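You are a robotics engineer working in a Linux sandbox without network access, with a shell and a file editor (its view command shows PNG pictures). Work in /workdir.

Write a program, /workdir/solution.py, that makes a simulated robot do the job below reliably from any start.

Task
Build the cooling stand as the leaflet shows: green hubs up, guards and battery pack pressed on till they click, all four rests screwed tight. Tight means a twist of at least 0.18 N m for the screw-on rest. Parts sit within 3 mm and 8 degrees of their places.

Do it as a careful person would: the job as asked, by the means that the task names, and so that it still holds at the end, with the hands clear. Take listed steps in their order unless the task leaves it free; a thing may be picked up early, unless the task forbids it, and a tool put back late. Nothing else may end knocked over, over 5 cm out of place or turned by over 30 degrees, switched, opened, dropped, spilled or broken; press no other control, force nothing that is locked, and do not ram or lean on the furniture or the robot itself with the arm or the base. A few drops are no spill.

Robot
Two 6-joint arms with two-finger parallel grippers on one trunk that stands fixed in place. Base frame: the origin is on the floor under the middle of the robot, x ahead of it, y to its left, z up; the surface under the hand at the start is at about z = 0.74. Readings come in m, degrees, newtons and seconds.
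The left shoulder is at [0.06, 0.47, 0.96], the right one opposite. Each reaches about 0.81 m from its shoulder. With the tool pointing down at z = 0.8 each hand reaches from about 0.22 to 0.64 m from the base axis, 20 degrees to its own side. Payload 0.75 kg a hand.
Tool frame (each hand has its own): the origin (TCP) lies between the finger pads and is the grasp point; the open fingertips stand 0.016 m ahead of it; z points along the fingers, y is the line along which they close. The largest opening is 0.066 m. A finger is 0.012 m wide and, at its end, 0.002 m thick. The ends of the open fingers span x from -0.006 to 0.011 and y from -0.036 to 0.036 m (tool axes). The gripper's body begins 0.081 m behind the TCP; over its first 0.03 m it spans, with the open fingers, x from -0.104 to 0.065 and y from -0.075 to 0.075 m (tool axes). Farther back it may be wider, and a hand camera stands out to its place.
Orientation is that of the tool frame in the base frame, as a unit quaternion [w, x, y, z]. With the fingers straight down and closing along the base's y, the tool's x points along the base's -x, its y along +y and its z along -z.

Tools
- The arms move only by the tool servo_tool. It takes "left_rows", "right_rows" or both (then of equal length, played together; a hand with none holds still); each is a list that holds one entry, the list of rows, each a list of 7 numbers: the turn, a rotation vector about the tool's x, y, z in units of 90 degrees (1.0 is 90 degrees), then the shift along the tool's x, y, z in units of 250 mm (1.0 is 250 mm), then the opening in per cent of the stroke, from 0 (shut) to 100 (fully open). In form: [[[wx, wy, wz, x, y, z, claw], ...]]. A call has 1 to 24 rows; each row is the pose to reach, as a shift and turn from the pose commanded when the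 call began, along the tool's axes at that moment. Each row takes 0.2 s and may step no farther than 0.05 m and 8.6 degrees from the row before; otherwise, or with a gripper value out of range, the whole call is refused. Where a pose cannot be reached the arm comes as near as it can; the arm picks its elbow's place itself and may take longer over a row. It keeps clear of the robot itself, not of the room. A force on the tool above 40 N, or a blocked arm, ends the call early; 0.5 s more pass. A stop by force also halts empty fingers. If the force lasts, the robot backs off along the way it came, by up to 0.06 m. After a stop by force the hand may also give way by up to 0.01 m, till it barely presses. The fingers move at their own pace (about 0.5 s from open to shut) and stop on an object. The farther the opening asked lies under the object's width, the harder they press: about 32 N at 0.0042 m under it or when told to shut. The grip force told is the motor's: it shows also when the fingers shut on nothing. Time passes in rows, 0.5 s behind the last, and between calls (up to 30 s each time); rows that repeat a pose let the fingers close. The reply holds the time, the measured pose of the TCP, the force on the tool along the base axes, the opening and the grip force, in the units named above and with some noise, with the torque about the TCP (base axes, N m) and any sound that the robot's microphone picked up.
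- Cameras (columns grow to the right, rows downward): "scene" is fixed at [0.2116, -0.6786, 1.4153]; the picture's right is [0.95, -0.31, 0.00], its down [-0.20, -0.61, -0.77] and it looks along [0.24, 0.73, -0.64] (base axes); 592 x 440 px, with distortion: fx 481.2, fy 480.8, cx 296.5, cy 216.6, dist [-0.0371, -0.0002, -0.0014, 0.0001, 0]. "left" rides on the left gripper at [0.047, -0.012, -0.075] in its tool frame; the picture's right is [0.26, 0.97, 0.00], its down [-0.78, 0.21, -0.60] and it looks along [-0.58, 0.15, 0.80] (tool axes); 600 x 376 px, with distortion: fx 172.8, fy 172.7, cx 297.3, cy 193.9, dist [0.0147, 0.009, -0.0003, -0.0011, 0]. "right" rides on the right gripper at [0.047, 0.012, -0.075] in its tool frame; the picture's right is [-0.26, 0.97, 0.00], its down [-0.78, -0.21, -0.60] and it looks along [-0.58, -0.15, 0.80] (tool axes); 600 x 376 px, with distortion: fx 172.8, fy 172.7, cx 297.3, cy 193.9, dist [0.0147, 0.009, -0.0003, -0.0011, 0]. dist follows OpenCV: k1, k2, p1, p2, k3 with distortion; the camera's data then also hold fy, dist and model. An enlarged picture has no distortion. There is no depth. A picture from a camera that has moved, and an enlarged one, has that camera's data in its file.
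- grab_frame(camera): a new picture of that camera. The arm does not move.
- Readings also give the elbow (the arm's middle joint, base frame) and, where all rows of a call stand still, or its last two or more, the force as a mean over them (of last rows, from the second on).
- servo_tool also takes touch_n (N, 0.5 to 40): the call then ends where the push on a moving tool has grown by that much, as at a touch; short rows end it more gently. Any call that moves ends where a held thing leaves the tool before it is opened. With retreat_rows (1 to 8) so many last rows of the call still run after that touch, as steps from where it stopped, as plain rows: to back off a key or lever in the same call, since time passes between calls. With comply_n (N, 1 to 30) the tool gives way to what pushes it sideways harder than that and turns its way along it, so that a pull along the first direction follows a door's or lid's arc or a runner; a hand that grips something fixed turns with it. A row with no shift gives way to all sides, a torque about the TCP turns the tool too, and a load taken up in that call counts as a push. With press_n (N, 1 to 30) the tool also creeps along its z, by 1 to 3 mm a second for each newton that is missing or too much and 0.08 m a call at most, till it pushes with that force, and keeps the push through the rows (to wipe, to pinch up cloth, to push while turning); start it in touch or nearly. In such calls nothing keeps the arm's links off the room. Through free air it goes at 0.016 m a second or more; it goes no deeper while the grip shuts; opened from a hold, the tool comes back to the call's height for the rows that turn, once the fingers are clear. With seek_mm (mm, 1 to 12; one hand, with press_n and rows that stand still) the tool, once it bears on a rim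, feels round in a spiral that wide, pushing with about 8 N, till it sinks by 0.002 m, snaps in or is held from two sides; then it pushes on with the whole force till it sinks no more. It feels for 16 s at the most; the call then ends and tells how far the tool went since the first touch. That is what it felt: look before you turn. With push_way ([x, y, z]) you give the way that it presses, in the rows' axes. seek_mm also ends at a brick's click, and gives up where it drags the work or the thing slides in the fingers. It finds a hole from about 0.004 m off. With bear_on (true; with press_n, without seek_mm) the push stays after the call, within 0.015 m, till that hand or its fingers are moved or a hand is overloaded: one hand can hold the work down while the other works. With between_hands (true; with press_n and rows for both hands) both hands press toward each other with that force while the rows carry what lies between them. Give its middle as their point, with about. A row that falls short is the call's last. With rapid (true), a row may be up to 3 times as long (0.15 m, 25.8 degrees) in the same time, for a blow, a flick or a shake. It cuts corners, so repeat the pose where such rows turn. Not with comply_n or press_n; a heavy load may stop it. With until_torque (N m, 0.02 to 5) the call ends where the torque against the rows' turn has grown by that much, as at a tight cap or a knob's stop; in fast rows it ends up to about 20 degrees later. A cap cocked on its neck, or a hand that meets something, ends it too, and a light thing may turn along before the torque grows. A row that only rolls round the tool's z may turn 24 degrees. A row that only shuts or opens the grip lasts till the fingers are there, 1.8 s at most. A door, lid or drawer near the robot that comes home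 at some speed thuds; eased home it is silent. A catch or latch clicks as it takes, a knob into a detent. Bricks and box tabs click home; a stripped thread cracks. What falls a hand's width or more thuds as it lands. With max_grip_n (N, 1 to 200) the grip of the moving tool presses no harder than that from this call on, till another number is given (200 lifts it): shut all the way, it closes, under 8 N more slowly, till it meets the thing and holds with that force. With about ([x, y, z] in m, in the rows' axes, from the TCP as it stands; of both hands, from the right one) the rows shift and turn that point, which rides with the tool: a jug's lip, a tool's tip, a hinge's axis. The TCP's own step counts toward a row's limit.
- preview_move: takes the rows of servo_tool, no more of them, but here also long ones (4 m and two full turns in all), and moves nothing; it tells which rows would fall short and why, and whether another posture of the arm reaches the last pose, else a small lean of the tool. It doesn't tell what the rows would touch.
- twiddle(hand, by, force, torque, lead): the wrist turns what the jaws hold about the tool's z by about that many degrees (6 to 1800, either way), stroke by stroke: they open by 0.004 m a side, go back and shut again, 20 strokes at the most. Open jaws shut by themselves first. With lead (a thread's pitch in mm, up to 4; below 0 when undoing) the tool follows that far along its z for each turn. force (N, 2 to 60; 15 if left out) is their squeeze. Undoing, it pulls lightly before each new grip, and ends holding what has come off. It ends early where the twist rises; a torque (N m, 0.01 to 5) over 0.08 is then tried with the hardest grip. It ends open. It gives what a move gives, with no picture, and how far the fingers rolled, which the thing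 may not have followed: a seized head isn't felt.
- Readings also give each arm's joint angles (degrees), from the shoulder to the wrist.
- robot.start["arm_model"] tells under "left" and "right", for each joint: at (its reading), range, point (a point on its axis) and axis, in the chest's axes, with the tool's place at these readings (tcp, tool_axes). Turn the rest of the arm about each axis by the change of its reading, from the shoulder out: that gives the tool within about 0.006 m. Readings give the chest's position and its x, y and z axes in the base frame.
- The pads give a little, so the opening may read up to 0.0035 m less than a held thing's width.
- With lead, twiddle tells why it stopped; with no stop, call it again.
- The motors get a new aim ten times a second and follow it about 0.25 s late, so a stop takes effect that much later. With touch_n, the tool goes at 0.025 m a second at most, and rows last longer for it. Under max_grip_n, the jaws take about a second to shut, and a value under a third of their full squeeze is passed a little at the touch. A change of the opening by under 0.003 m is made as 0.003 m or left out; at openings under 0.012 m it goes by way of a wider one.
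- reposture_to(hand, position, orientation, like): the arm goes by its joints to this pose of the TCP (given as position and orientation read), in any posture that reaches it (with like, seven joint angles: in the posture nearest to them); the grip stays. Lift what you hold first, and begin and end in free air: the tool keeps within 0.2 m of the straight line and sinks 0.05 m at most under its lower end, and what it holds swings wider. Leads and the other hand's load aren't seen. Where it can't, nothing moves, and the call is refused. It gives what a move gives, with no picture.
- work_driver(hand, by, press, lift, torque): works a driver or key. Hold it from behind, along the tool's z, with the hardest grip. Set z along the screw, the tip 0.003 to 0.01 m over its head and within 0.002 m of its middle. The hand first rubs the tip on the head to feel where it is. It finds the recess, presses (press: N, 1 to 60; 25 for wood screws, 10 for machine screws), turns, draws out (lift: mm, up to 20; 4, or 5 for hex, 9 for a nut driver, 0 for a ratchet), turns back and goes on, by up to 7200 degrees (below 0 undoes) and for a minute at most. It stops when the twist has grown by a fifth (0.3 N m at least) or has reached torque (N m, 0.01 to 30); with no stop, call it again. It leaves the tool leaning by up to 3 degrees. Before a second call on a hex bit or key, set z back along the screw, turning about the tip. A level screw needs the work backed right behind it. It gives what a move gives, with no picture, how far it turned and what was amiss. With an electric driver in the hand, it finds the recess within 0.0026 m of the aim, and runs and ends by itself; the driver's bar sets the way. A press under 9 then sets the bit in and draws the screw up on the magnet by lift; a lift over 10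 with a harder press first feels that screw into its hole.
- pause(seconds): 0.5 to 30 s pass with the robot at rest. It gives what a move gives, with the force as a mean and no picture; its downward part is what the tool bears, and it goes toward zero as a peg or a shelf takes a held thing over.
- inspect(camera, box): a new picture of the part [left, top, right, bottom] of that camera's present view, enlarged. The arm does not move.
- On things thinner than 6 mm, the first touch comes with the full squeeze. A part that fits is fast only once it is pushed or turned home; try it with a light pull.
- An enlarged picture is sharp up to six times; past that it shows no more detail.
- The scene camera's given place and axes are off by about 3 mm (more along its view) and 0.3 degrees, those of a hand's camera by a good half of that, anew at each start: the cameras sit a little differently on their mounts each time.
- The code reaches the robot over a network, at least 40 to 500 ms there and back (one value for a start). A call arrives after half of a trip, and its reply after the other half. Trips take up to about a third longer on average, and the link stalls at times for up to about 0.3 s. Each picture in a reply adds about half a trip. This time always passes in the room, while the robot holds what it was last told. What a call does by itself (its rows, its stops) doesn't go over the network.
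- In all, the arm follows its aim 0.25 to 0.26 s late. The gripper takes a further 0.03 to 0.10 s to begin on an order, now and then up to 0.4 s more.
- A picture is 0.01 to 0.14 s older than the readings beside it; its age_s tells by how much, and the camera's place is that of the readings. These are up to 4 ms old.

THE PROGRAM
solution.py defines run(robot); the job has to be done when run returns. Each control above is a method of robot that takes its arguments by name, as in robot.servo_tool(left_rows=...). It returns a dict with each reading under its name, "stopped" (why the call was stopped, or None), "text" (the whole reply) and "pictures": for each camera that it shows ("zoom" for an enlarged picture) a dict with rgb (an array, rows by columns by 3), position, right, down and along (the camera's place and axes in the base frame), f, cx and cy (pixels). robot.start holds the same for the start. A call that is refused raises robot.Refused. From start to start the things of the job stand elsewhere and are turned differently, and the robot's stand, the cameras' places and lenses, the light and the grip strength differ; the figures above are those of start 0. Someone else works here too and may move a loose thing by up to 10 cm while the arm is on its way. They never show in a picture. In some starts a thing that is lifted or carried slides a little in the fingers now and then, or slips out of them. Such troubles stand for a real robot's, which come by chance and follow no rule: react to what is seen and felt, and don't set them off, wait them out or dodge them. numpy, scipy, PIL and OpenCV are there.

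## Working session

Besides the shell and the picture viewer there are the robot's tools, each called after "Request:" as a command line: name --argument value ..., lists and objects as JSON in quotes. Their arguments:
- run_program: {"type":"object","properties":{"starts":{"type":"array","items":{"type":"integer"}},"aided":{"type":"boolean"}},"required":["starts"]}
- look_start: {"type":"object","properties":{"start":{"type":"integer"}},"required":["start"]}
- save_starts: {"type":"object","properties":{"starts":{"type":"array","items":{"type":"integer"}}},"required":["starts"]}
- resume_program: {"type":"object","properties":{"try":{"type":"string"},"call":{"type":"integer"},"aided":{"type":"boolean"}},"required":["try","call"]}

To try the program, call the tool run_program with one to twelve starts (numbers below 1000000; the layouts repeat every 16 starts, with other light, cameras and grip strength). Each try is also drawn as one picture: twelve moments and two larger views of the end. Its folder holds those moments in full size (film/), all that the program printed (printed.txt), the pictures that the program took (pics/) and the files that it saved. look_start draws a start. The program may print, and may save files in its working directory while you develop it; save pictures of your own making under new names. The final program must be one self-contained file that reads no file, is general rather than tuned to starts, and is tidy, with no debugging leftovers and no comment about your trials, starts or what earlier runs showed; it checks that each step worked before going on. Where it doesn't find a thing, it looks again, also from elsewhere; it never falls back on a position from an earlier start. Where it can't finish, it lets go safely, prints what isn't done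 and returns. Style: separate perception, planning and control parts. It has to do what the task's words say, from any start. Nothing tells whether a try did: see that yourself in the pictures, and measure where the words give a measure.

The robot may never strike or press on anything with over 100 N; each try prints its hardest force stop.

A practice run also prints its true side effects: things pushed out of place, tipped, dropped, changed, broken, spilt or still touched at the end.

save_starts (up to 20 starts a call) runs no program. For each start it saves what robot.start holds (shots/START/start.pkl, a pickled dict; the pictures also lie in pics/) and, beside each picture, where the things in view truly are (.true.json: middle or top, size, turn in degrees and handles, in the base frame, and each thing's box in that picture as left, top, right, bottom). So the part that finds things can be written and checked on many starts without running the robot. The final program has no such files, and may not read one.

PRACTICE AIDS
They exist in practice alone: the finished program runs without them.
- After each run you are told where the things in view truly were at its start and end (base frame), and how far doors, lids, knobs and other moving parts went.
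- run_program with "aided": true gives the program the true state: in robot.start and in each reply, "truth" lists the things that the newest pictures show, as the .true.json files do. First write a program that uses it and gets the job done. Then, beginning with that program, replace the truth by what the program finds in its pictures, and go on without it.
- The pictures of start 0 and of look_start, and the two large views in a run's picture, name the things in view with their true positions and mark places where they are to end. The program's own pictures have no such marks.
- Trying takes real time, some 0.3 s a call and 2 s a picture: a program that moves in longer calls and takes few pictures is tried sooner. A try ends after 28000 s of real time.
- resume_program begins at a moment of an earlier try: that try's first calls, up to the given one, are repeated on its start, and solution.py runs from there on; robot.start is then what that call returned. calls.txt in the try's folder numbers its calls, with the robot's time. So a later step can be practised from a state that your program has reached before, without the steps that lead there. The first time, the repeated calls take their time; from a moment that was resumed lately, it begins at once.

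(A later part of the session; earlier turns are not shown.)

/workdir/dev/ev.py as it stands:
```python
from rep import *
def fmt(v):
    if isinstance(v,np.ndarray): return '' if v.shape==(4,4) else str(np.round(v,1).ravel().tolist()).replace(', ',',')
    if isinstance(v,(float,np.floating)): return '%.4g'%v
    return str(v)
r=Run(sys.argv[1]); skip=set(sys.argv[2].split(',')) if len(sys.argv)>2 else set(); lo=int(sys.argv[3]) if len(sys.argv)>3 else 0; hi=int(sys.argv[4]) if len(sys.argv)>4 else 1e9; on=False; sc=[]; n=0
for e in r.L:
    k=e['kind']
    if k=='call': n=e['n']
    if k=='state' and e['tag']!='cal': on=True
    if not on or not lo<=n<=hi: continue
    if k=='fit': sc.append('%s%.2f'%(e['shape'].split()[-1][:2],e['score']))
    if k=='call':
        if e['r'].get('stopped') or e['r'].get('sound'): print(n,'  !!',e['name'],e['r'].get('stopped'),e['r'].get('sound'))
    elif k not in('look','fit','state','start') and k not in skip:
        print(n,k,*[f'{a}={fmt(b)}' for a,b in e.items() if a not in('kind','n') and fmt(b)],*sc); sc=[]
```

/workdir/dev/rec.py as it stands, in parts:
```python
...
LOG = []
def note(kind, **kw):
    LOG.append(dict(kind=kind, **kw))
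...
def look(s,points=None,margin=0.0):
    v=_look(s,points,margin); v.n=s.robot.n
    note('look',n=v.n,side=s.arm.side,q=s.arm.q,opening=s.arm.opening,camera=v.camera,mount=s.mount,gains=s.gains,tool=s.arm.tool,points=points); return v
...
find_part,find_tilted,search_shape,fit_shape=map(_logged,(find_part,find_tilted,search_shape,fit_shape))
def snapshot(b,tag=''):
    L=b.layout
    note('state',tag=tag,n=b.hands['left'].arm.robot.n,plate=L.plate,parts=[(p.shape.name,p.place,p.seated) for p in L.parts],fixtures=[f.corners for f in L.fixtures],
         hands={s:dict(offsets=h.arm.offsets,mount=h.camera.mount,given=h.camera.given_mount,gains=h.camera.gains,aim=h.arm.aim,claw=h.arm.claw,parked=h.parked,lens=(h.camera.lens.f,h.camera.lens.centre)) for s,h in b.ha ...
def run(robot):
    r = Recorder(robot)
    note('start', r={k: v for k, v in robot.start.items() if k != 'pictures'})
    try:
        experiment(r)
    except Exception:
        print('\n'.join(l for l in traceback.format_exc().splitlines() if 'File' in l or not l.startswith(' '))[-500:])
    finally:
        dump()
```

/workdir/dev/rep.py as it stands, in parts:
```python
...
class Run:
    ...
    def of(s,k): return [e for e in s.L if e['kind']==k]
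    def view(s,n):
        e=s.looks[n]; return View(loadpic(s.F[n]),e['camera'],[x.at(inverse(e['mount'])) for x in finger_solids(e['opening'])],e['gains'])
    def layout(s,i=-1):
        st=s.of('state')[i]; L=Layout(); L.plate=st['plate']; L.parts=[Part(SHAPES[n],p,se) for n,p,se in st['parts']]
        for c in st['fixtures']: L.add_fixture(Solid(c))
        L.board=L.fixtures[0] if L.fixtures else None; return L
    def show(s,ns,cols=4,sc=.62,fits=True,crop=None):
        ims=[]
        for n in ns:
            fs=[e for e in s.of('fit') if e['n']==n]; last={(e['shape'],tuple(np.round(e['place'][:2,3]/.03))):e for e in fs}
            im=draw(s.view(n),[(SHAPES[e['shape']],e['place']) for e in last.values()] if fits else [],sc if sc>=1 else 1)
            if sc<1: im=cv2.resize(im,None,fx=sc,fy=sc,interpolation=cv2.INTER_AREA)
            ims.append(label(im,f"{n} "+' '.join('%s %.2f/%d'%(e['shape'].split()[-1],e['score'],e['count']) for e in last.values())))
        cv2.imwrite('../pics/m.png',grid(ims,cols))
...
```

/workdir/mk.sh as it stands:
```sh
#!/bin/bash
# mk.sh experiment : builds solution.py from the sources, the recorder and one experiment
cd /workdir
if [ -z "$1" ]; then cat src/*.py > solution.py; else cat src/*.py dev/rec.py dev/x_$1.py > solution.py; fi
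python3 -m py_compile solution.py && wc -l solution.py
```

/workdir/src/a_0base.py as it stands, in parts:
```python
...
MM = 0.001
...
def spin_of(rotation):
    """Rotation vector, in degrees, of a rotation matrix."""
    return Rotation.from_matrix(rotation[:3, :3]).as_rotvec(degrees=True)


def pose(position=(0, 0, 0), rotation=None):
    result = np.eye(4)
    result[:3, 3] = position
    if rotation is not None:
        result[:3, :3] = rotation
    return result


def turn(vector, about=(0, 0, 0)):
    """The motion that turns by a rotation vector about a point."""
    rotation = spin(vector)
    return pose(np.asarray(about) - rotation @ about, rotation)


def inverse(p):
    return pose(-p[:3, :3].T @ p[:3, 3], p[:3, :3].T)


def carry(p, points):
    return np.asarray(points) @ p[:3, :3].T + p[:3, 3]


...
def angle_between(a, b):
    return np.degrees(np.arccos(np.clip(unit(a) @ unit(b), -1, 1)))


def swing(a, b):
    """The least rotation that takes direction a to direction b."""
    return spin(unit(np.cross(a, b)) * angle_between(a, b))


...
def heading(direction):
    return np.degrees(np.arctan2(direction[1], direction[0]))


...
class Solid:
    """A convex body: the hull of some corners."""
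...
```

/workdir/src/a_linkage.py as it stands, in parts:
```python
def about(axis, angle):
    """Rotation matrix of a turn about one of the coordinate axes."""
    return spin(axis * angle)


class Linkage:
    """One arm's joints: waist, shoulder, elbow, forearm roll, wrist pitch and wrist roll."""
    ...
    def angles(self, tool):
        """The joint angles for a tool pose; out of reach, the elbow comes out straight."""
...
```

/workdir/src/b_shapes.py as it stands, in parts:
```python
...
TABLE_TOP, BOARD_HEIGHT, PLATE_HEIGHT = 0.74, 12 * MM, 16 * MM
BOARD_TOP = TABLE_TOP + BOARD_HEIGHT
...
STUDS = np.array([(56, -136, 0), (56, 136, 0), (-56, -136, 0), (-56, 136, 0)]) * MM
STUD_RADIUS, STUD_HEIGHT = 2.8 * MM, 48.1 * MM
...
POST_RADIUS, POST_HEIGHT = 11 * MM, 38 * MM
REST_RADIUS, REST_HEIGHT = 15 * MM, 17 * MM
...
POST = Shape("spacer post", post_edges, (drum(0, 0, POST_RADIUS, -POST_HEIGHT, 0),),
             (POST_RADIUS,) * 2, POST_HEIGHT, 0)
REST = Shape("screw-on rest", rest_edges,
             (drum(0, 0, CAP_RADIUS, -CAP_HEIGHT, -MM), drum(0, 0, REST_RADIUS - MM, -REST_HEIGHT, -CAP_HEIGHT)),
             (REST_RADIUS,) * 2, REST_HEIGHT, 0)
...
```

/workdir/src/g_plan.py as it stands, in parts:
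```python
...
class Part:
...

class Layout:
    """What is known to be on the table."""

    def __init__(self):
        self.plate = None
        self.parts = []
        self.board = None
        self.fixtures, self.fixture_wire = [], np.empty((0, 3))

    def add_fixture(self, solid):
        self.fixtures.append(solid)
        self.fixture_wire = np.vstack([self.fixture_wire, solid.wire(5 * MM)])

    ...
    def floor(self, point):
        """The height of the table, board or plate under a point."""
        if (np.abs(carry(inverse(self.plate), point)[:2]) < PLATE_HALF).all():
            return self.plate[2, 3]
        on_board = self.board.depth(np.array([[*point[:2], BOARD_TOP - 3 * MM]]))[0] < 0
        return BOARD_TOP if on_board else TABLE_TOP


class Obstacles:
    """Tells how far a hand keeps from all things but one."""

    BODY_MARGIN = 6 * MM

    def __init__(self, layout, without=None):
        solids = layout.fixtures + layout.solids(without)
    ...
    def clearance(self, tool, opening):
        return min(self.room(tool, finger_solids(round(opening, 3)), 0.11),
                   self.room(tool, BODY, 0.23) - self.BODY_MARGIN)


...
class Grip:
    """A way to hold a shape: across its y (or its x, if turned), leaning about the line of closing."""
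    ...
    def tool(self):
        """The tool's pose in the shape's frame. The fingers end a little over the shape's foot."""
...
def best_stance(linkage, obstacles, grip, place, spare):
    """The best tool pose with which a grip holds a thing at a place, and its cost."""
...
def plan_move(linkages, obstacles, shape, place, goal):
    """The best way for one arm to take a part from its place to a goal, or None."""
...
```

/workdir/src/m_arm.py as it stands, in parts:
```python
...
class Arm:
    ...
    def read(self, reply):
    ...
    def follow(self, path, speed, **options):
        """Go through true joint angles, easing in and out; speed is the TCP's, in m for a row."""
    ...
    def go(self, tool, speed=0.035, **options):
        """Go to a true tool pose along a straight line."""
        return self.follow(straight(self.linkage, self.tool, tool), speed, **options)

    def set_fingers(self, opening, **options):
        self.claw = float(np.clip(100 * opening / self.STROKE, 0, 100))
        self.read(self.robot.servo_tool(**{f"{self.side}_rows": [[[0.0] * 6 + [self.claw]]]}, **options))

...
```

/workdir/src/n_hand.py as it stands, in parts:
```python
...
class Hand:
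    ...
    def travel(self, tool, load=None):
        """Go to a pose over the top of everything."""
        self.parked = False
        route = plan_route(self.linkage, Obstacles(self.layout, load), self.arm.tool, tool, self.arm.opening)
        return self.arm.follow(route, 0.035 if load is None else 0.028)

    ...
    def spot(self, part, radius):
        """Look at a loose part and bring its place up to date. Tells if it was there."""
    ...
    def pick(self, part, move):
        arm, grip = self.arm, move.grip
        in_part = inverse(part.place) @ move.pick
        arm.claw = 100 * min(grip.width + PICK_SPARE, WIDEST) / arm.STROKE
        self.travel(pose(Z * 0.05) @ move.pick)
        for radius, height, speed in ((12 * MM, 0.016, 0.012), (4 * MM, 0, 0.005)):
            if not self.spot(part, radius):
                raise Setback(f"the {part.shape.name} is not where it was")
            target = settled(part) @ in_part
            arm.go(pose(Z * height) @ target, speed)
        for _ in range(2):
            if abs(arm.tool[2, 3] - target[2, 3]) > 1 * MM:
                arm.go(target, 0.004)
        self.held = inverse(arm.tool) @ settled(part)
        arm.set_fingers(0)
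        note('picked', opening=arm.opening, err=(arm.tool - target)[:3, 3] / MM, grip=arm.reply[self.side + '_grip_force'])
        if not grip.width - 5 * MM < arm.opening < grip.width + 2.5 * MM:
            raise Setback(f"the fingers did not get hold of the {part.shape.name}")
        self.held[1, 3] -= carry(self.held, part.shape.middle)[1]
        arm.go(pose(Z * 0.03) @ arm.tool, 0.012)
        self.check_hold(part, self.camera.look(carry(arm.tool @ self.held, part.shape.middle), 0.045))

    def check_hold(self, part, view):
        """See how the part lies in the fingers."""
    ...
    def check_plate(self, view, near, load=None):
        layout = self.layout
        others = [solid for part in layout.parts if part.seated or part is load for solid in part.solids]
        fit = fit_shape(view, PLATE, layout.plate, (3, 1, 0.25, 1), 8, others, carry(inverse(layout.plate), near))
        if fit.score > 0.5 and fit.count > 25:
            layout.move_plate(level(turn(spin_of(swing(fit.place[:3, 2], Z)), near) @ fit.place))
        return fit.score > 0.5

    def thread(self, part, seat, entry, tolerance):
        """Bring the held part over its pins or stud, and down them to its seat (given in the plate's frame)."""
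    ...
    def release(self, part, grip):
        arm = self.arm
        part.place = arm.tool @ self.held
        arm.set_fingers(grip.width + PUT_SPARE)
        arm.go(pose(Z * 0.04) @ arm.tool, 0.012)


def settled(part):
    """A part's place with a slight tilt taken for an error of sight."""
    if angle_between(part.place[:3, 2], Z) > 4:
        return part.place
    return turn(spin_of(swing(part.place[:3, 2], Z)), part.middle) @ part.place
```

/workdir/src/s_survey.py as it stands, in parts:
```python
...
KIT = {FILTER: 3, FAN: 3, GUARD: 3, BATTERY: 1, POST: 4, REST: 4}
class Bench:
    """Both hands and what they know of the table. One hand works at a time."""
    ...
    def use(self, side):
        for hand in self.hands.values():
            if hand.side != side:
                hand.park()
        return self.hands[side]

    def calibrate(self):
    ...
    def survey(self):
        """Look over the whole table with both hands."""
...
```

View /workdir/runs/020_start3/film/10_307s.png

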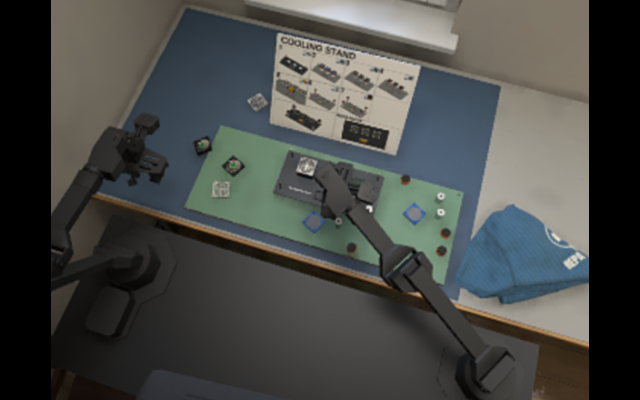

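```bash
cd /workdir/dev && cat > t5.py <<'E'
from rep import *
r=Run('020_start3')
for e in r.of('call'):
    if 181<=e['n']<=208 and e['name']=='servo_tool':
        x=e['r']; rows=np.array(e['kw']['right_rows'][0])
        print(e['n'],len(rows),'t',x['clock'],'pos',np.round(x['right_position'],3),'q',np.delete(x['right_joint angles'],2),'last row',np.round(rows[-1,:3]*90,1),np.round(rows[-1,3:6]*250,0),(x['stopped'] or '')[:18])
print([e for e in r.of('plan')][-1])
print([e for e in r.of('call') if e['n']==186][0]['r']['text'][:1200])
print(r.start['arm_model']['right'])
E
python3 t5.py
```

```text
182 20 t 288.0 pos [ 0.4  -0.08  0.89] q [ 51.9  54.4  36.5  -7.8 106.3 133.1] last row [10.7 -5.7 44.7] [ 273.   44. -109.] 
183 13 t 290.8 pos [ 0.38 -0.03  0.89] q [ 57.3  63.8  18.1  -8.3 112.9 146.1] last row [-0.2 -2.4  8.5] [ 73. -14.  70.] stopped in row 10 
185 20 t 296.0 pos [ 0.38 -0.02  0.88] q [ 57.3  64.4  18.2  -8.  109.2 146.5] last row [ 1.3 -1.8  0. ] [19.  3. 55.] 
186 11 t 297.2 pos [ 0.38 -0.02  0.88] q [ 57.3  64.5  18.9  -7.8 108.9 146.7] last row [ 1.2 -1.9  0. ] [ 7. -1. 34.] stopped in row 2 (
188 20 t 302.5 pos [ 0.38 -0.01  0.9 ] q [ 57.3  64.3  15.3  -8.  110.  146.9] last row [ 2.2 -4.1 -0.1] [ 8. -2. 55.] stopped in row 20 
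190 20 t 307.3 pos [ 0.38 -0.01  0.9 ] q [ 57.3  63.9  15.9  -8.1 109.5 147. ] last row [ 3.  -5.1 -0.6] [ 5. -6. 61.] stopped in row 19 
192 20 t 312.5 pos [ 0.38 -0.01  0.9 ] q [ 57.3  63.6  16.6  -7.9 109.  147. ] last row [ 3.4 -5.4 -0.7] [ 4. -7. 62.] stopped in row 20 
194 20 t 317.7 pos [ 0.38 -0.01  0.85] q [ 57.3  60.7  31.1  -7.3  97.5 149.5] last row [0.1 0.7 1.2] [10. -2. 38.] 
195 20 t 322.7 pos [ 0.38 -0.01  0.8 ] q [ 57.3  63.5  35.5  -7.2  90.1 151.5] last row [ 0.2 -0.4  0.8] [11. -2. 61.] 
196 3 t 324.1 pos [ 0.38 -0.01  0.8 ] q [ 57.3  63.6  35.7  -7.2  89.7 151.6] last row [ 0.1 -0.1 -0. ] [ 0. -0.  2.] 
197 20 t 328.0 pos [ 0.39 -0.    0.82] q [ 57.2  66.8  24.2  -7.5  96.8 149.8] last row [ 0.4 -1.6 -1.5] [ 4.  6. -9.] stopped in row 16 
199 20 t 331.1 pos [0.4  0.01 0.88] q [ 57.2  63.9  18.3  -7.7 100.6 149.2] last row [ 3.5 -6.6 -2.1] [-17.  -9.  13.] stopped in row 10 
201 20 t 336.3 pos [ 0.39 -0.01  0.9 ] q [ 57.2  63.6  16.5  -8.1 105.9 147.3] last row [ 5.  -9.1 -2.4] [-18. -15.  51.] stopped in row 20 
203 20 t 341.4 pos [ 0.39 -0.01  0.9 ] q [ 57.1  63.6  16.4  -8.5 107.9 147. ] last row [ 3.9 -7.3 -1.7] [ -5. -12.  61.] stopped in row 20 
205 20 t 346.6 pos [ 0.39 -0.01  0.86] q [ 57.1  60.7  29.   -7.9  97.4 149.7] last row [0.1 0.7 1.2] [ 9. -2. 37.] 
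206 20 t 351.4 pos [ 0.39 -0.01  0.8 ] q [ 57.1  63.   35.8  -7.8  88.7 151.4] last row [ 0.2 -0.5  0.8] [10. -3. 61.] 
207 3 t 352.7 pos [ 0.39 -0.01  0.8 ] q [ 57.1  63.4  36.   -7.7  88.4 151.6] last row [ 0.1 -0.2  0. ] [ 0. -1.  3.] 
208 20 t 356.2 pos [0.4  0.   0.84] q [ 57.1  65.8  22.5  -8.1  96.1 149.9] last row [ 1.1 -2.7 -2.2] [ 3.  2. -3.] stopped in row 14 
{'kind': 'plan', 'shape': 'battery pack', 'side': 'right', 'lean': 25, 'cost': np.float64(2.487058286487124), 'q': array([ 49.11,  56.11,  53.9 ,  20.25,  52.2 , -50.31])}
clock: 297.2
left_position: [0.2639, 0.4719, 0.9983]
left_orientation: [-0.01, -0.021, 1.0, -0.005]
left_wrist_force: [-0.1, -0.4, 0.3]
left_torque: [-0.03, 0.0, 0.02]
left_opening: 0.0569
left_grip_force: 0.0
left_joint angles: [-1.1, -27.7, 0.0, 128.4, 0.6, 80.6, 1.1]
left_elbow: [-0.0271, 0.4679, 1.2531]
right_position: [0.3798, -0.0202, 0.8761]
right_orientation: [0.088, 0.709, 0.694, -0.092]
right_wrist_force: [5.7, 9.0, -0.7]
right_torque: [-0.27, 0.06, -0.02]
right_opening: 0.0209
right_grip_force: 31.5
right_joint angles: [57.3, 64.5, 0.0, 18.9, -7.8, 108.9, 146.7]
right_elbow: [0.2201, -0.221, 1.035]
right joints allow a turn about the tool's z of: [30.0, -320.0]
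chest position: [-0.0, -0.0001, 0.96]
chest axes: [[1.0, 0.0, 0.0], [0.0, 1.0, 0.0], [0.0, 0.0, 1.0]]
stops so far: 2, the hardest at 40 N
stopped in row 2 (right hand): the force on the tool passed its limit at 40 N (the readings are from after the stop); the commanded pose is now the measured one
{'at': [61.82, 24.51, 0.0, 55.87, 0.09, 100.44, 61.51], 'range': [[-175.0, 175.0], [-104.0, 70.0], [0.0, 0.0], [2.0, 178.0], [-175.0, 175.0], [-105.0, 126.0], [-175.0, 175.0]], 'point': [[0.06, -0.47, -0.0481], [0.06, -0.47, 0.0], [0.06, -0.47, 0.0], [0.1444, -0.3125, 0.2482], [0.2375, -0.1387, 0.2817], [0.2841, -0.0518, 0.2984], [0.2832, -0.0531, 0.1937]], 'axis': [[0.0, 0.0, 1.0], [-0.8814, 0.4723, 0.0], [0.0, 0.0, 0.0], [-0.8814, 0.4723, 0.0], [0.4657, 0.869, 0.1671], [-0.8816, 0.4721, 0.0015], [-0.0081, -0.0119, -0.9999]], 'slides': [False, False, False, False, False, False, False], 'tcp': [0.2825, -0.0542, 0.0987], 'tool_axes': [[-1.0, -0.0048, 0.0074], [-0.0049, 0.9999, -0.0118], [-0.0073, -0.0119, -0.9999]]}
```

```bash
cd /workdir && python3 - <<'E'
import re
s=open('src/n_hand.py').read()
s=s.replace("""        in_part = inverse(part.place) @ move.pick
""","""        in_part = grip.tool
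        part.place = move.pick @ inverse(in_part)
""")
open('src/n_hand.py','w').write(s)
s=open('dev/rec.py').read()
s=s.replace("def run(robot):","""def restore(robot,st,start):
    blank=lambda f,c:dict(rgb=np.zeros((376,600,3),np.uint8),f=f,cx=c[0],cy=c[1],position=[0,0,0],right=[1,0,0],down=[0,1,0],along=[0,0,1])
    robot.start={**start,**robot.start,'pictures':{s:blank(*h['lens']) for s,h in st['hands'].items()}}
    LOG[0]['r']={k:v for k,v in robot.start.items() if k!='pictures'}
    b=Bench(robot); L=b.layout; S={s.name:s for s in KIT}; L.plate=st['plate']; L.parts=[Part(S[n],p,se) for n,p,se in st['parts']]
    for c in st['fixtures']: L.add_fixture(Solid(c))
    L.board=L.fixtures[0]
    for s,h in b.hands.items():
        d=st['hands'][s]; h.arm.offsets=d['offsets']; h.camera.mount=d['mount']; h.camera.given_mount=d['given']; h.camera.gains=d['gains']; h.arm.aim=d['aim']; h.arm.claw=d['claw']; h.parked=d['parked']; h.held=d.get('held')
    snapshot(b,'restored'); return b
def run(robot):""")
s=s.replace("parked=h.parked,","parked=h.parked,held=getattr(h,'held',None),")
open('dev/rec.py','w').write(s)
E
cat > dev/mkstate.py <<'E'
from rep import *
import base64,zlib
r=Run(sys.argv[1]); sts=[s for s in r.of('state') if s['tag']==sys.argv[2]]; st=sts[int(sys.argv[3]) if len(sys.argv)>3 else -1]
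start={k:v for k,v in r.start.items() if k in('arm_model','chest position')}
open('state.py','w').write("\nimport base64,zlib\nSTATE=pickle.loads(zlib.decompress(base64.b64decode(%r)))\n"%base64.b64encode(zlib.compress(pickle.dumps((st,start)))))
print('resume at call',st['n'])
E
touch dev/state.py
sed -i 's#dev/rec.py dev/x_#dev/rec.py dev/state.py dev/x_#' mk.sh
cat > dev/x_e2.py <<'E'
def said(arm):
    r=arm.reply; return {k:v for k,v in r.items() if not any(k.startswith(p) for p in('left','right','chest','text','truth','pictures','clock')) and v}
def experiment(robot):
    b=Bench(robot); b.calibrate(); b.survey(); snapshot(b,'survey'); L=b.layout
    print([sum(p.shape is s for p in L.parts) for s in KIT])
    def choose(shape,seat,sides=None):
        ms=[(plan_move({s:l for s,l in b.linkages.items() if not sides or s in sides},Obstacles(L,p),shape,settled(p),L.plate@seat),p) for p in L.parts if p.shape is shape and not p.seated]
        m,p=min([x for x in ms if x[0]],key=lambda x:x[0].cost); h=b.use(m.side); seat=inverse(L.plate)@m.put@inverse(m.grip.tool)
        note('plan',shape=shape.name,side=m.side,lean=m.grip.lean,cost=m.cost,q=h.linkage.angles(m.put)); return m,p,h,seat
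    for k in (0,2):
        m,p,h,seat=choose(POST,pose(STUDS[k]+Z*POST_HEIGHT)); h.pick(p,m); h.thread(p,seat,STUD_HEIGHT,1.2*MM); h.release(p,m.grip)
        p.place=L.plate@seat; p.seated=True; h.camera.look(p.middle,.045); snapshot(b,'post')
    global grips_of
    old=grips_of; grips_of=lambda s:[Grip(s,0)]
    m,p,h,seat=choose(REST,pose(STUDS[2]+Z*(POST_HEIGHT+REST_HEIGHT)))
    h.pick(p,m); snapshot(b,'rest')
E
./mk.sh e2
```

```text
1460 solution.py
```

Request:
run_program --starts '[2]' --aided true

```text
start 2: the program ran to its end; ended at 185 s after 118 calls; force stops 0; side effects: none; picture: runs/021_start2/film.png
truly, at the start (base frame, m): stand plate middle [0.525, 0.05, 0.784], turned -90.0 degrees; dust filter middle [0.374, 0.181, 0.756], turned 84.0 degrees; quiet case fan middle [0.409, 0.329, 0.759], turned 172.0 degrees; dust filter middle [0.364, 0.073, 0.756], turned -170.0 degrees; quiet case fan middle [0.528, 0.473, 0.754], turned 81.0 degrees; dust filter middle [0.403, -0.012, 0.756], turned 108.0 degrees; quiet case fan middle [0.605, 0.281, 0.759], turned 120.0 degrees; spacer post middle [0.467, -0.317, 0.771], turned -63.0 degrees; spacer post middle [0.542, -0.285, 0.771], turned 78.0 degrees; spacer post middle [0.431, -0.14, 0.771], turned -53.0 degrees; spacer post middle [0.65, -0.277, 0.759], turned 174.0 degrees; finger guard middle [0.368, 0.448, 0.756], turned 110.0 degrees; finger guard middle [0.419, 0.257, 0.756], turned 168.0 degrees; finger guard middle [0.718, 0.386, 0.744], turned 4.0 degrees; screw-on rest middle [0.6, -0.273, 0.76], turned 96.0 degrees; screw-on rest middle [0.573, -0.347, 0.76], turned -98.0 degrees
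truly, at the end (base frame, m): stand plate middle [0.525, 0.05, 0.784], turned -90.0 degrees; dust filter middle [0.374, 0.181, 0.756], turned 84.0 degrees; quiet case fan middle [0.409, 0.329, 0.759], turned 172.0 degrees; dust filter middle [0.364, 0.073, 0.756], turned -170.0 degrees; quiet case fan middle [0.528, 0.473, 0.754], turned 81.0 degrees; dust filter middle [0.403, -0.012, 0.756], turned 108.0 degrees; quiet case fan middle [0.605, 0.281, 0.759], turned 120.0 degrees; spacer post middle [0.467, -0.317, 0.771], turned -63.0 degrees; spacer post middle [0.542, -0.285, 0.771], turned 78.0 degrees; spacer post middle [0.469, -0.086, 0.787], turned -54.0 degrees; spacer post middle [0.581, -0.086, 0.787], turned -172.0 degrees; finger guard middle [0.368, 0.448, 0.756], turned 110.0 degrees; finger guard middle [0.419, 0.257, 0.756], turned 168.0 degrees; finger guard middle [0.718, 0.386, 0.744], turned 4.0 degrees; screw-on rest middle [0.6, -0.273, 0.76], turned 96.0 degrees; screw-on rest middle [0.573, -0.347, 0.76], turned -98.0 degrees
[3, 3, 3, 1, 4, 4]
Traceback (most recent call last):
  File "solution.py", line 1440, in run
  File "solution.py", line 1459, in experiment
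  File "solution.py", line 1452, in choose
ValueError: min() iterable argument is empty
```

```bash
cd /workdir/dev && cat > t6.py <<'E'
from rep import *
r=Run('021_start2'); L=r.layout(); LK={s:Linkage(r.start,s) for s in('left','right')}
print(L.plate[:3,3])
g=Grip(REST,0); print(g.tool)
for p in L.parts:
    if p.shape is REST:
        o=Obstacles(L,p); print(p.middle)
        for s,l in LK.items():
            for nm,pl in(('pick',settled(p)),('put',L.plate@pose(STUDS[2]+Z*55*MM))):
                t=pl@g.tool; print('  ',s,nm,l.angles(t).round(),best_stance(l,o,g,pl,.014)[0],o.clearance(t,.044))
E
python3 t6.py; python3 ev.py 021_start2 | cut -c1-200
```

```text
[0.52 0.05 0.77]
[[-1.  0.  0.  0.]
 [ 0.  1.  0.  0.]
 [ 0.  0. -1.  0.]
 [ 0.  0.  0.  1.]]
[ 0.47 -0.23  0.76]
   left pick [-59.  78.  11.   0.  90. -59.] inf -0.002949711210888828
   left put [-54.  74.  11.   0.  95. -53.] inf 0.011374800585337158
   right pick [30. 41. 87. -0. 52. 30.] inf -0.002949711210888828
   right put [43. 51. 55. -0. 74. 43.] 0.004069748762336635 0.011374800585337158
[ 0.38 -0.18  0.76]
   left pick [-64.  78.  11.  -0.  91. -64.] inf -0.0015173980473766058
   left put [-54.  74.  11.   0.  95. -53.] inf 0.011374800585337158
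   right pick [ 42.  34. 100.   0.  46.  42.] inf -0.0015173980473766058
   right put [43. 51. 55. -0. 74. 43.] 0.004069748762336635 0.011374800585337158
[ 0.6  -0.28  0.76]
   left pick [-54.  78.  11.  -0.  90. -54.] inf -0.001895718450313555
   left put [-54.  74.  11.   0.  95. -53.] inf 0.011374800585337158
   right pick [19. 59. 49. -0. 71. 19.] inf -0.001895718450313555
   right put [43. 51. 55. -0. 74. 43.] 0.004069748762336635 0.011374800585337158
[ 0.57 -0.35  0.76]
   left pick [-58.  78.  11.   0.  90. -58.] inf -0.0019303140818427433
   left put [-54.  74.  11.   0.  95. -53.] inf 0.011374800585337158
   right pick [13. 49. 71. -0. 61. 13.] inf -0.0019303140818427433
   right put [43. 51. 55. -0. 74. 43.] 0.004069748762336635 0.011374800585337158
82 plan shape=spacer post side=right lean=20 cost=2.221 q=[36.9,57.7,47.6,-3.0,54.9,8.5]
90 picked opening=0.0206 err=[-0.6,0.2,0.2] grip=32.4 po0.86 po0.89
94 miss err=[0.9,-0.4,67.1,0.9,-0.4,67.1] tilt=[-0.0,-0.1,0.0] f=[1.2,1.5,3.0] po0.92 po0.95 pl0.90
96 miss err=[0.1,0.2,50.8,0.1,0.2,50.8] tilt=[0.2,-0.1,0.0] f=[2.4,1.7,2.7] po0.93 pl0.91
97 probe below=7.066 f=[0.6,1.8,2.9]
98 down h=[-0.1,-0.0,0.2] f=[2.7,1.4,5.1]
101 plan shape=spacer post side=right lean=0 cost=0.0004244 q=[43.0,52.6,55.6,-0.0,71.8,-1.8]
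107 picked opening=0.0206 err=[0.7,-0.4,-0.3] grip=33.4 po0.86 po0.82
111 miss err=[-0.4,-0.7,65.3,-0.4,-0.7,65.3] tilt=[-0.2,0.1,0.0] f=[1.4,2.2,3.8] po0.76 po0.90 pl0.80
113 miss err=[-0.7,-0.2,50.2,-0.7,-0.2,50.2] tilt=[0.0,-0.0,0.0] f=[0.9,2.0,3.1] po0.89 pl0.86
114 probe below=7.186 f=[1.2,1.6,2.9]
115 down h=[-0.3,-0.4,-0.1] f=[0.1,0.2,8.4]
```

```bash
cd /workdir && python3 - <<'E'
s=open('src/g_plan.py').read()
s=s.replace('''        return BOARD_TOP if on_board else TABLE_TOP
''','''        return BOARD_TOP if on_board else TABLE_TOP

    def grounded(self, shape, place):
        """A place as seen, set onto the floor under it if it is about there."""
        place = settled(shape, place)
        lift = self.floor(carry(place, shape.middle)) - carry(place, shape.wire)[:, 2].min()
        square = np.abs(place[2, :3]).max() > 0.999
        return pose(Z * lift) @ place if square and abs(lift) < 7 * MM else place
''')
s=s.replace('''class Layout:''','''def settled(shape, place):
    """A place as seen, with a slight tilt taken for an error of sight."""
    up = place[:3, np.abs(place[2, :3]).argmax()]
    up = up * np.sign(up[2])
    return place if angle_between(up, Z) > 4 else turn(spin_of(swing(up, Z)), carry(place, shape.middle)) @ place


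class Layout:''')
open('src/g_plan.py','w').write(s)
s=open('src/n_hand.py').read()
s=s[:s.index('\n\ndef settled(part)')].replace('settled(part)','settled(part.shape, part.place)')
open('src/n_hand.py','w').write(s)
E
cd dev && python3 mkstate.py 021_start2 post && cat > x_e3.py <<'E'
def said(arm):
    r=arm.reply; return {k:v for k,v in r.items() if not any(k.startswith(p) for p in('left','right','chest','text','truth','pictures','clock')) and v}
def experiment(robot):
    b=restore(robot,*STATE); L=b.layout
    for p in L.parts:
        if not p.seated: p.place=L.grounded(p.shape,p.place)
    def choose(shape,seat,sides=None):
        ms=[(plan_move({s:l for s,l in b.linkages.items() if not sides or s in sides},Obstacles(L,p),shape,p.place,L.plate@seat),p) for p in L.parts if p.shape is shape and not p.seated]
        m,p=min([x for x in ms if x[0]],key=lambda x:x[0].cost); h=b.use(m.side); seat=inverse(L.plate)@m.put@inverse(m.grip.tool)
        note('plan',shape=shape.name,side=m.side,lean=m.grip.lean,cost=m.cost,q=h.linkage.angles(m.put)); return m,p,h,seat
    global grips_of,FINGERTIP
    FINGERTIP=np.array([1,0,16])*MM
    old=grips_of; grips_of=lambda s:[Grip(s,0)]
    m,p,h,seat=choose(REST,pose(STUDS[2]+Z*(POST_HEIGHT+REST_HEIGHT)))
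    h.pick(p,m); arm=h.arm
    def tool_at(height): return pose(Z*height)@L.plate@seat@inverse(h.held)
    def miss():
        middle=carry(L.plate@seat,p.shape.middle); view=h.camera.look([middle,p.middle*0+carry(arm.tool@h.held,p.shape.middle)],0.075)
        h.check_hold(p,view); h.check_plate(view,middle,p); e=(p.place-L.plate@seat)[:3,3]
        note('miss',n=view.n,err=e/MM,tilt=spin_of(swing(Z,p.place[:3,2])),f=arm.force,t=arm.torque); return np.linalg.norm(e[:2])
    h.travel(tool_at(.028),p); miss()
    for _ in range(4):
        arm.go(tool_at(.013),.005)
        if miss()<.0008: break
    for z in (9,6,3,0):
        arm.go(tool_at(z*MM),.003,free=False); miss()
    snapshot(b,'on')
    for i in range(3):
        r=robot.twiddle(hand=h.side,by=360,force=15,torque=0.1,lead=1); arm.read(r); print(r['text'][r['text'].index('right_position'):].replace('\n',' | ')); 
        h.held=inverse(arm.tool)@p.place; h.spot(p,.006); note('rest',rel=(inverse(L.plate)@p.place)[:3,3]/MM,tool=(inverse(L.plate)@arm.tool)[:3,3]/MM); snapshot(b,'tw')
E
cd .. && ./mk.sh e3
```

```text
resume at call 118
1484 solution.py
```

Request:
resume_program --try "021_start2" --call 118 --aided true

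```text
start 2: the program ran to its end; ended at 311 s after 27 calls; force stops 0; side effects: none; picture: runs/022_start2/film.png
truly, at the start (base frame, m): stand plate middle [0.525, 0.05, 0.784], turned -90.0 degrees; dust filter middle [0.374, 0.181, 0.756], turned 84.0 degrees; quiet case fan middle [0.409, 0.329, 0.759], turned 172.0 degrees; dust filter middle [0.364, 0.073, 0.756], turned -170.0 degrees; quiet case fan middle [0.528, 0.473, 0.754], turned 81.0 degrees; dust filter middle [0.403, -0.012, 0.756], turned 108.0 degrees; quiet case fan middle [0.605, 0.281, 0.759], turned 120.0 degrees; spacer post middle [0.467, -0.317, 0.771], turned -63.0 degrees; spacer post middle [0.542, -0.285, 0.771], turned 78.0 degrees; spacer post middle [0.431, -0.14, 0.771], turned -53.0 degrees; spacer post middle [0.65, -0.277, 0.759], turned 174.0 degrees; finger guard middle [0.368, 0.448, 0.756], turned 110.0 degrees; finger guard middle [0.419, 0.257, 0.756], turned 168.0 degrees; finger guard middle [0.718, 0.386, 0.744], turned 4.0 degrees; screw-on rest middle [0.6, -0.273, 0.76], turned 96.0 degrees; screw-on rest middle [0.573, -0.347, 0.76], turned -98.0 degrees
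truly, at the end (base frame, m): stand plate middle [0.525, 0.049, 0.784], turned -90.0 degrees; dust filter middle [0.374, 0.181, 0.756], turned 84.0 degrees; quiet case fan middle [0.409, 0.329, 0.759], turned 172.0 degrees; dust filter middle [0.364, 0.073, 0.756], turned -170.0 degrees; quiet case fan middle [0.528, 0.473, 0.754], turned 81.0 degrees; dust filter middle [0.403, -0.012, 0.756], turned 108.0 degrees; quiet case fan middle [0.605, 0.281, 0.759], turned 120.0 degrees; spacer post middle [0.467, -0.317, 0.771], turned -63.0 degrees; spacer post middle [0.542, -0.285, 0.771], turned 78.0 degrees; spacer post middle [0.468, -0.086, 0.787], turned -55.0 degrees; spacer post middle [0.58, -0.087, 0.787], turned -172.0 degrees; finger guard middle [0.368, 0.448, 0.756], turned 110.0 degrees; finger guard middle [0.419, 0.257, 0.756], turned 168.0 degrees; finger guard middle [0.718, 0.386, 0.744], turned 4.0 degrees; screw-on rest middle [0.6, -0.273, 0.76], turned 96.0 degrees; screw-on rest middle [0.573, -0.347, 0.76], turned -98.0 degrees
right_position: [0.4604, -0.0882, 0.8055] | right_orientation: [-0.033, 0.902, 0.429, 0.024] | right_wrist_force: [-0.5, -0.5, -0.4] | right_torque: [-0.15, -0.12, 0.24] | right_opening: 0.0238 | right_grip_force: 13.3 | right_joint angles: [42.6, 47.7, 0.0, 64.4, 3.0, 64.2, 170.5] | right_elbow: [0.2529, -0.293, 1.118] | chest position: [0.0, 0.0, 0.9601] | chest axes: [[1.0, 0.0, 0.0], [0.0, 1.0, 0.0], [0.0, 0.0, 1.0]] | fingers rolled: 162.0 | strokes: 5 | stopped: the arm has no room for the strokes
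right_position: [0.4591, -0.09, 0.8018] | right_orientation: [-0.039, 0.905, 0.423, 0.021] | right_wrist_force: [-3.3, -2.6, -0.5] | right_torque: [0.12, -0.2, 0.29] | right_opening: 0.0231 | right_grip_force: 12.4 | right_joint angles: [42.3, 47.7, 0.0, 65.3, 3.9, 63.3, 170.5] | right_elbow: [0.254, -0.2941, 1.118] | chest position: [0.0001, 0.0, 0.9601] | chest axes: [[1.0, 0.0, -0.0001], [0.0, 1.0, 0.0], [0.0001, 0.0, 1.0]] | fingers rolled: 3.0 | strokes: 3 | stopped: the arm has no room for the strokes
right_position: [0.4572, -0.0926, 0.8059] | right_orientation: [-0.041, 0.907, 0.42, 0.011] | right_wrist_force: [7.3, 7.0, -2.5] | right_torque: [0.06, 0.01, -0.04] | right_opening: 0.0658 | right_grip_force: 0.0 | right_joint angles: [42.0, 47.5, 0.0, 64.9, 4.6, 65.1, 170.5] | right_elbow: [0.254, -0.295, 1.1191] | chest position: [0.0, 0.0, 0.9601] | chest axes: [[1.0, 0.0, 0.0], [0.0, 1.0, 0.0], [0.0, 0.0, 1.0]] | stopped: the force on the tool changed by as much as was asked; the commanded pose is now the measured one | fingers rolled: 0.0 | strokes: 0
```

```bash
cd /workdir/dev && python3 ev.py 022_start2 | cut -c1-260; cat ../runs/022_start2/calls.txt | tail -12 | cut -c1-200; python3 - <<'E'
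from rep import *
r=Run('022_start2'); ns=sorted(r.looks); print(ns); r.show(ns[-9:],3,.8)
E
```

```text
0 plan shape=screw-on rest side=right lean=0 cost=0.6401 q=[43.0,50.4,55.6,-0.0,74.1,-1.6]
7 picked opening=0.0287 err=[0.8,0.1,0.6] grip=33.3 re0.93 re0.85
11 miss err=[0.1,-0.0,28.3] tilt=[-0.1,-0.1,0.0] f=[1.3,0.7,3.8] t=[-0.1,0.2,-0.0] re0.88 re0.86 pl0.84
13 miss err=[0.1,0.5,13.3] tilt=[0.0,0.1,0.0] f=[1.6,1.6,2.9] t=[-0.2,0.1,0.0] re0.84 pl0.85
15 miss err=[0.2,-0.7,8.1] tilt=[-0.7,0.2,0.0] f=[0.0,0.6,1.7] t=[-0.1,0.3,-0.0] re0.85 pl0.86
17 miss err=[0.2,0.1,5.7] tilt=[-0.4,0.3,0.0] f=[12.4,12.0,-1.8] t=[-0.4,0.1,0.0] re0.83 pl0.87
19 miss err=[0.2,0.3,5.6] tilt=[-0.5,0.2,0.0] f=[11.5,10.1,0.9] t=[-0.3,0.2,0.0] re0.83 pl0.85
21 miss err=[0.1,0.2,5.6] tilt=[-0.3,0.1,0.0] f=[8.7,8.7,2.2] t=[-0.4,0.2,0.0] re0.84 pl0.85
22   !! twiddle the arm has no room for the strokes None
23 rest rel=[-56.1,-137.1,59.6] tool=[-61.9,-141.8,36.4] re0.77
24   !! twiddle the arm has no room for the strokes None
25 rest rel=[-55.8,-137.6,59.6] tool=[-63.3,-143.5,32.6] re0.75
26   !! twiddle the force on the tool changed by as much as was asked; the commanded pose is now the measured one None
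27 rest rel=[-55.5,-137.6,60.2] tool=[-65.1,-146.1,36.7] re0.79
134 207.7 s servo_tool
135 207.9 s inspect
136 209.5 s servo_tool
137 209.7 s inspect
138 211.4 s servo_tool
139 211.7 s inspect
140 253.0 s twiddle
141 253.3 s inspect
142 277.9 s twiddle
143 278.2 s inspect
144 310.5 s twiddle
145 310.7 s inspect
[2, 4, 9, 11, 13, 15, 17, 19, 21, 23, 25, 27]
```

View /workdir/pics/m.png

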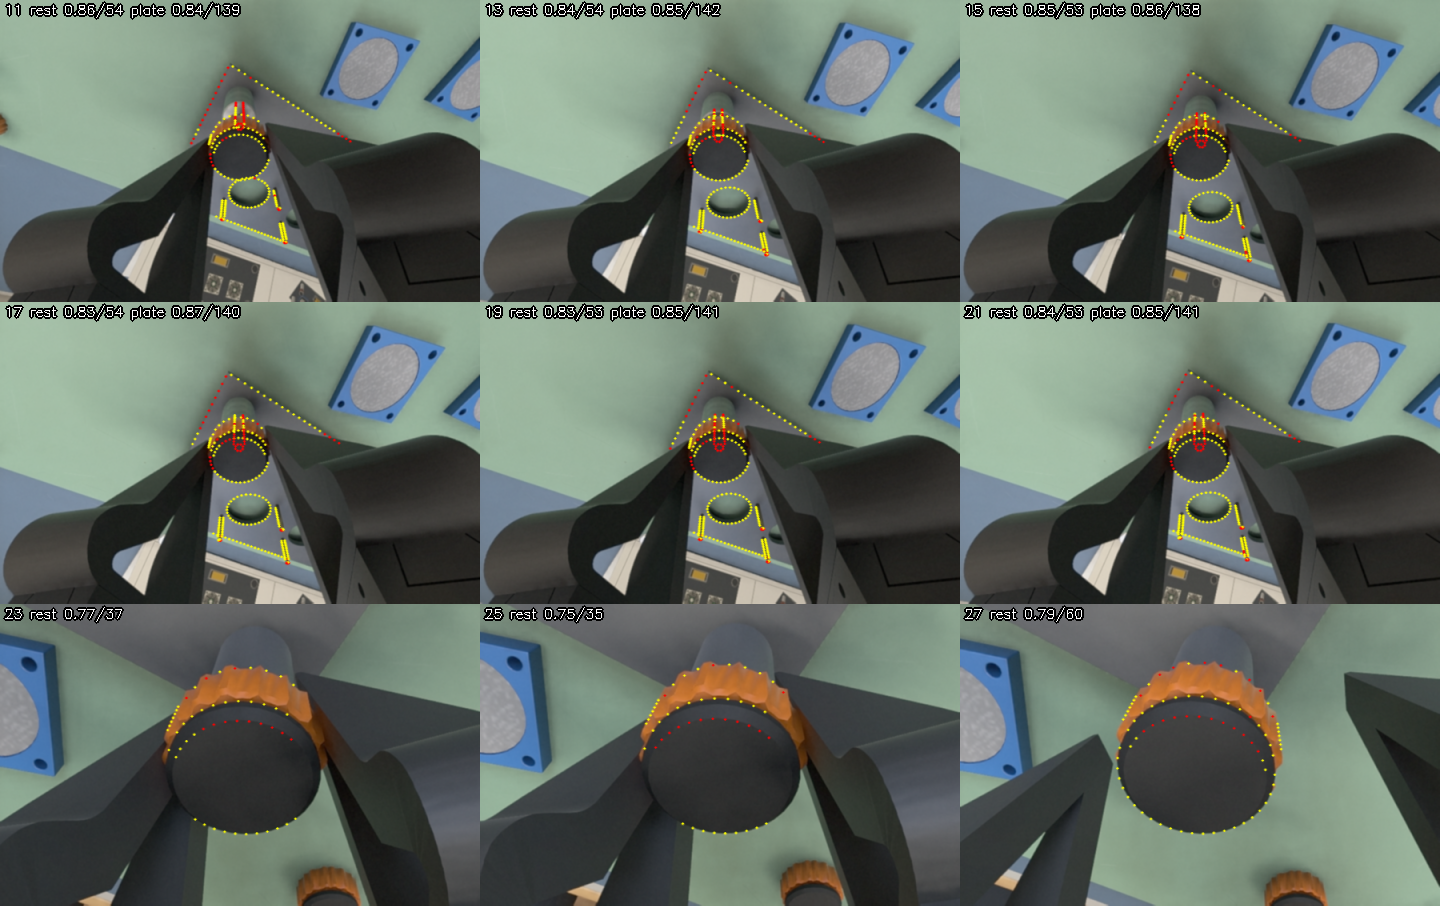

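```bash
cd /workdir/dev && python3 mkstate.py 022_start2 on && cat > x_e4.py <<'E'
def said(arm):
    r=arm.reply; return {k:v for k,v in r.items() if not any(k.startswith(p) for p in('left','right','chest','text','truth','pictures','clock')) and v}
def experiment(robot):
    b=restore(robot,*STATE); L=b.layout; h=b.hands['right']; arm=h.arm
    seat=L.plate@pose(STUDS[2]+Z*55*MM)
    p=min([p for p in L.parts if p.shape is REST],key=lambda p:np.linalg.norm(p.middle-seat[:3,3]))
    g=Grip(REST,0); height=5.6*MM
    def tool(psi,z=0): return pose(carry(L.plate,STUDS[2])+Z*(55*MM+height+z),about(Z,psi))@g.tool
    def arc(a,b,z=0): return [h.linkage.angles(tool(psi,z)) for psi in np.linspace(a,b,int(abs(b-a)/10)+2)]
    now=heading(-arm.tool[:3,0]); print('now',now,h.linkage.angles(tool(now)),h.linkage.angles(tool(150)),h.linkage.angles(tool(-110)))
    arm.set_fingers(0,max_grip_n=10)
    total=0
    for i in range(12):
        for a,c in ((now,(now-110)/2),((now-110)/2,-110)):
            arm.follow(arc(a,c,-1*MM),.05,free=False); total+=a-c
            note('turn',total=total,tz=arm.torque[2],strain=arm.strain[5],lag=arm.aim[5]-arm.q[5],f=arm.force,off=(arm.tool-tool(c))[:3,3]/MM,op=arm.opening,grip=arm.reply['right_grip_force'],said=said(arm))
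        tight=abs(arm.strain[5])>.13
        arm.set_fingers(.045); arm.follow(arc(-110,150),.05); now=150
        view=h.camera.look(p.middle,.06); fit=search_shape(view,REST,[pose(tool(0)[:3,3]*0+carry(L.plate,STUDS[2])+Z*(55*MM+height))],(1.5,2,.5,1),3*MM); p.place=fit.place; h.check_plate(view,p.middle,p)
        rel=(inverse(L.plate)@fit.place)[:3,3]; height=rel[2]-55*MM; note('rest',rel=rel/MM,off=(arm.tool-tool(150))[:3,3]/MM); snapshot(b,'st')
        if tight: break
        arm.go(tool(150),.004); arm.set_fingers(0)
E
cd .. && ./mk.sh e4
```

```text
resume at call 21
1476 solution.py
```

Request:
resume_program --try "022_start2" --call 139 --aided true

```text
start 2: the program ran to its end; ended at 503 s after 107 calls; force stops 0; side effects: none; picture: runs/023_start2/film.png
truly, at the start (base frame, m): stand plate middle [0.525, 0.05, 0.784], turned -90.0 degrees; dust filter middle [0.374, 0.181, 0.756], turned 84.0 degrees; quiet case fan middle [0.409, 0.329, 0.759], turned 172.0 degrees; dust filter middle [0.364, 0.073, 0.756], turned -170.0 degrees; quiet case fan middle [0.528, 0.473, 0.754], turned 81.0 degrees; dust filter middle [0.403, -0.012, 0.756], turned 108.0 degrees; quiet case fan middle [0.605, 0.281, 0.759], turned 120.0 degrees; spacer post middle [0.467, -0.317, 0.771], turned -63.0 degrees; spacer post middle [0.542, -0.285, 0.771], turned 78.0 degrees; spacer post middle [0.431, -0.14, 0.771], turned -53.0 degrees; spacer post middle [0.65, -0.277, 0.759], turned 174.0 degrees; finger guard middle [0.368, 0.448, 0.756], turned 110.0 degrees; finger guard middle [0.419, 0.257, 0.756], turned 168.0 degrees; finger guard middle [0.718, 0.386, 0.744], turned 4.0 degrees; screw-on rest middle [0.6, -0.273, 0.76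], turned 96.0 degrees; screw-on rest middle [0.573, -0.347, 0.76], turned -98.0 degrees
truly, at the end (base frame, m): stand plate middle [0.516, 0.051, 0.784], turned -94.0 degrees; dust filter middle [0.374, 0.181, 0.756], turned 84.0 degrees; quiet case fan middle [0.409, 0.329, 0.759], turned 172.0 degrees; dust filter middle [0.364, 0.073, 0.756], turned -170.0 degrees; quiet case fan middle [0.528, 0.473, 0.754], turned 82.0 degrees; dust filter middle [0.403, -0.012, 0.756], turned 108.0 degrees; quiet case fan middle [0.605, 0.281, 0.759], turned 120.0 degrees; spacer post middle [0.467, -0.317, 0.771], turned -63.0 degrees; spacer post middle [0.542, -0.285, 0.771], turned 78.0 degrees; spacer post middle [0.452, -0.08, 0.787], turned -57.0 degrees; spacer post middle [0.564, -0.088, 0.787], turned -175.0 degrees; finger guard middle [0.368, 0.448, 0.756], turned 110.0 degrees; finger guard middle [0.419, 0.257, 0.756], turned 168.0 degrees; finger guard middle [0.718, 0.386, 0.744], turned 4.0 degrees; screw-on rest middle [0.6, -0.273, 0.76], turned 96.0 degrees; screw-on rest middle [0.573, -0.347, 0.76], turned -98.0 degrees
now 45.07386426588099 [43.03 50.44 54.28  0.   75.29 -2.05] [  43.34   49.31   56.44    0.     74.25 -106.66] [ 42.86  48.81  57.41   0.    73.78 152.86]
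```

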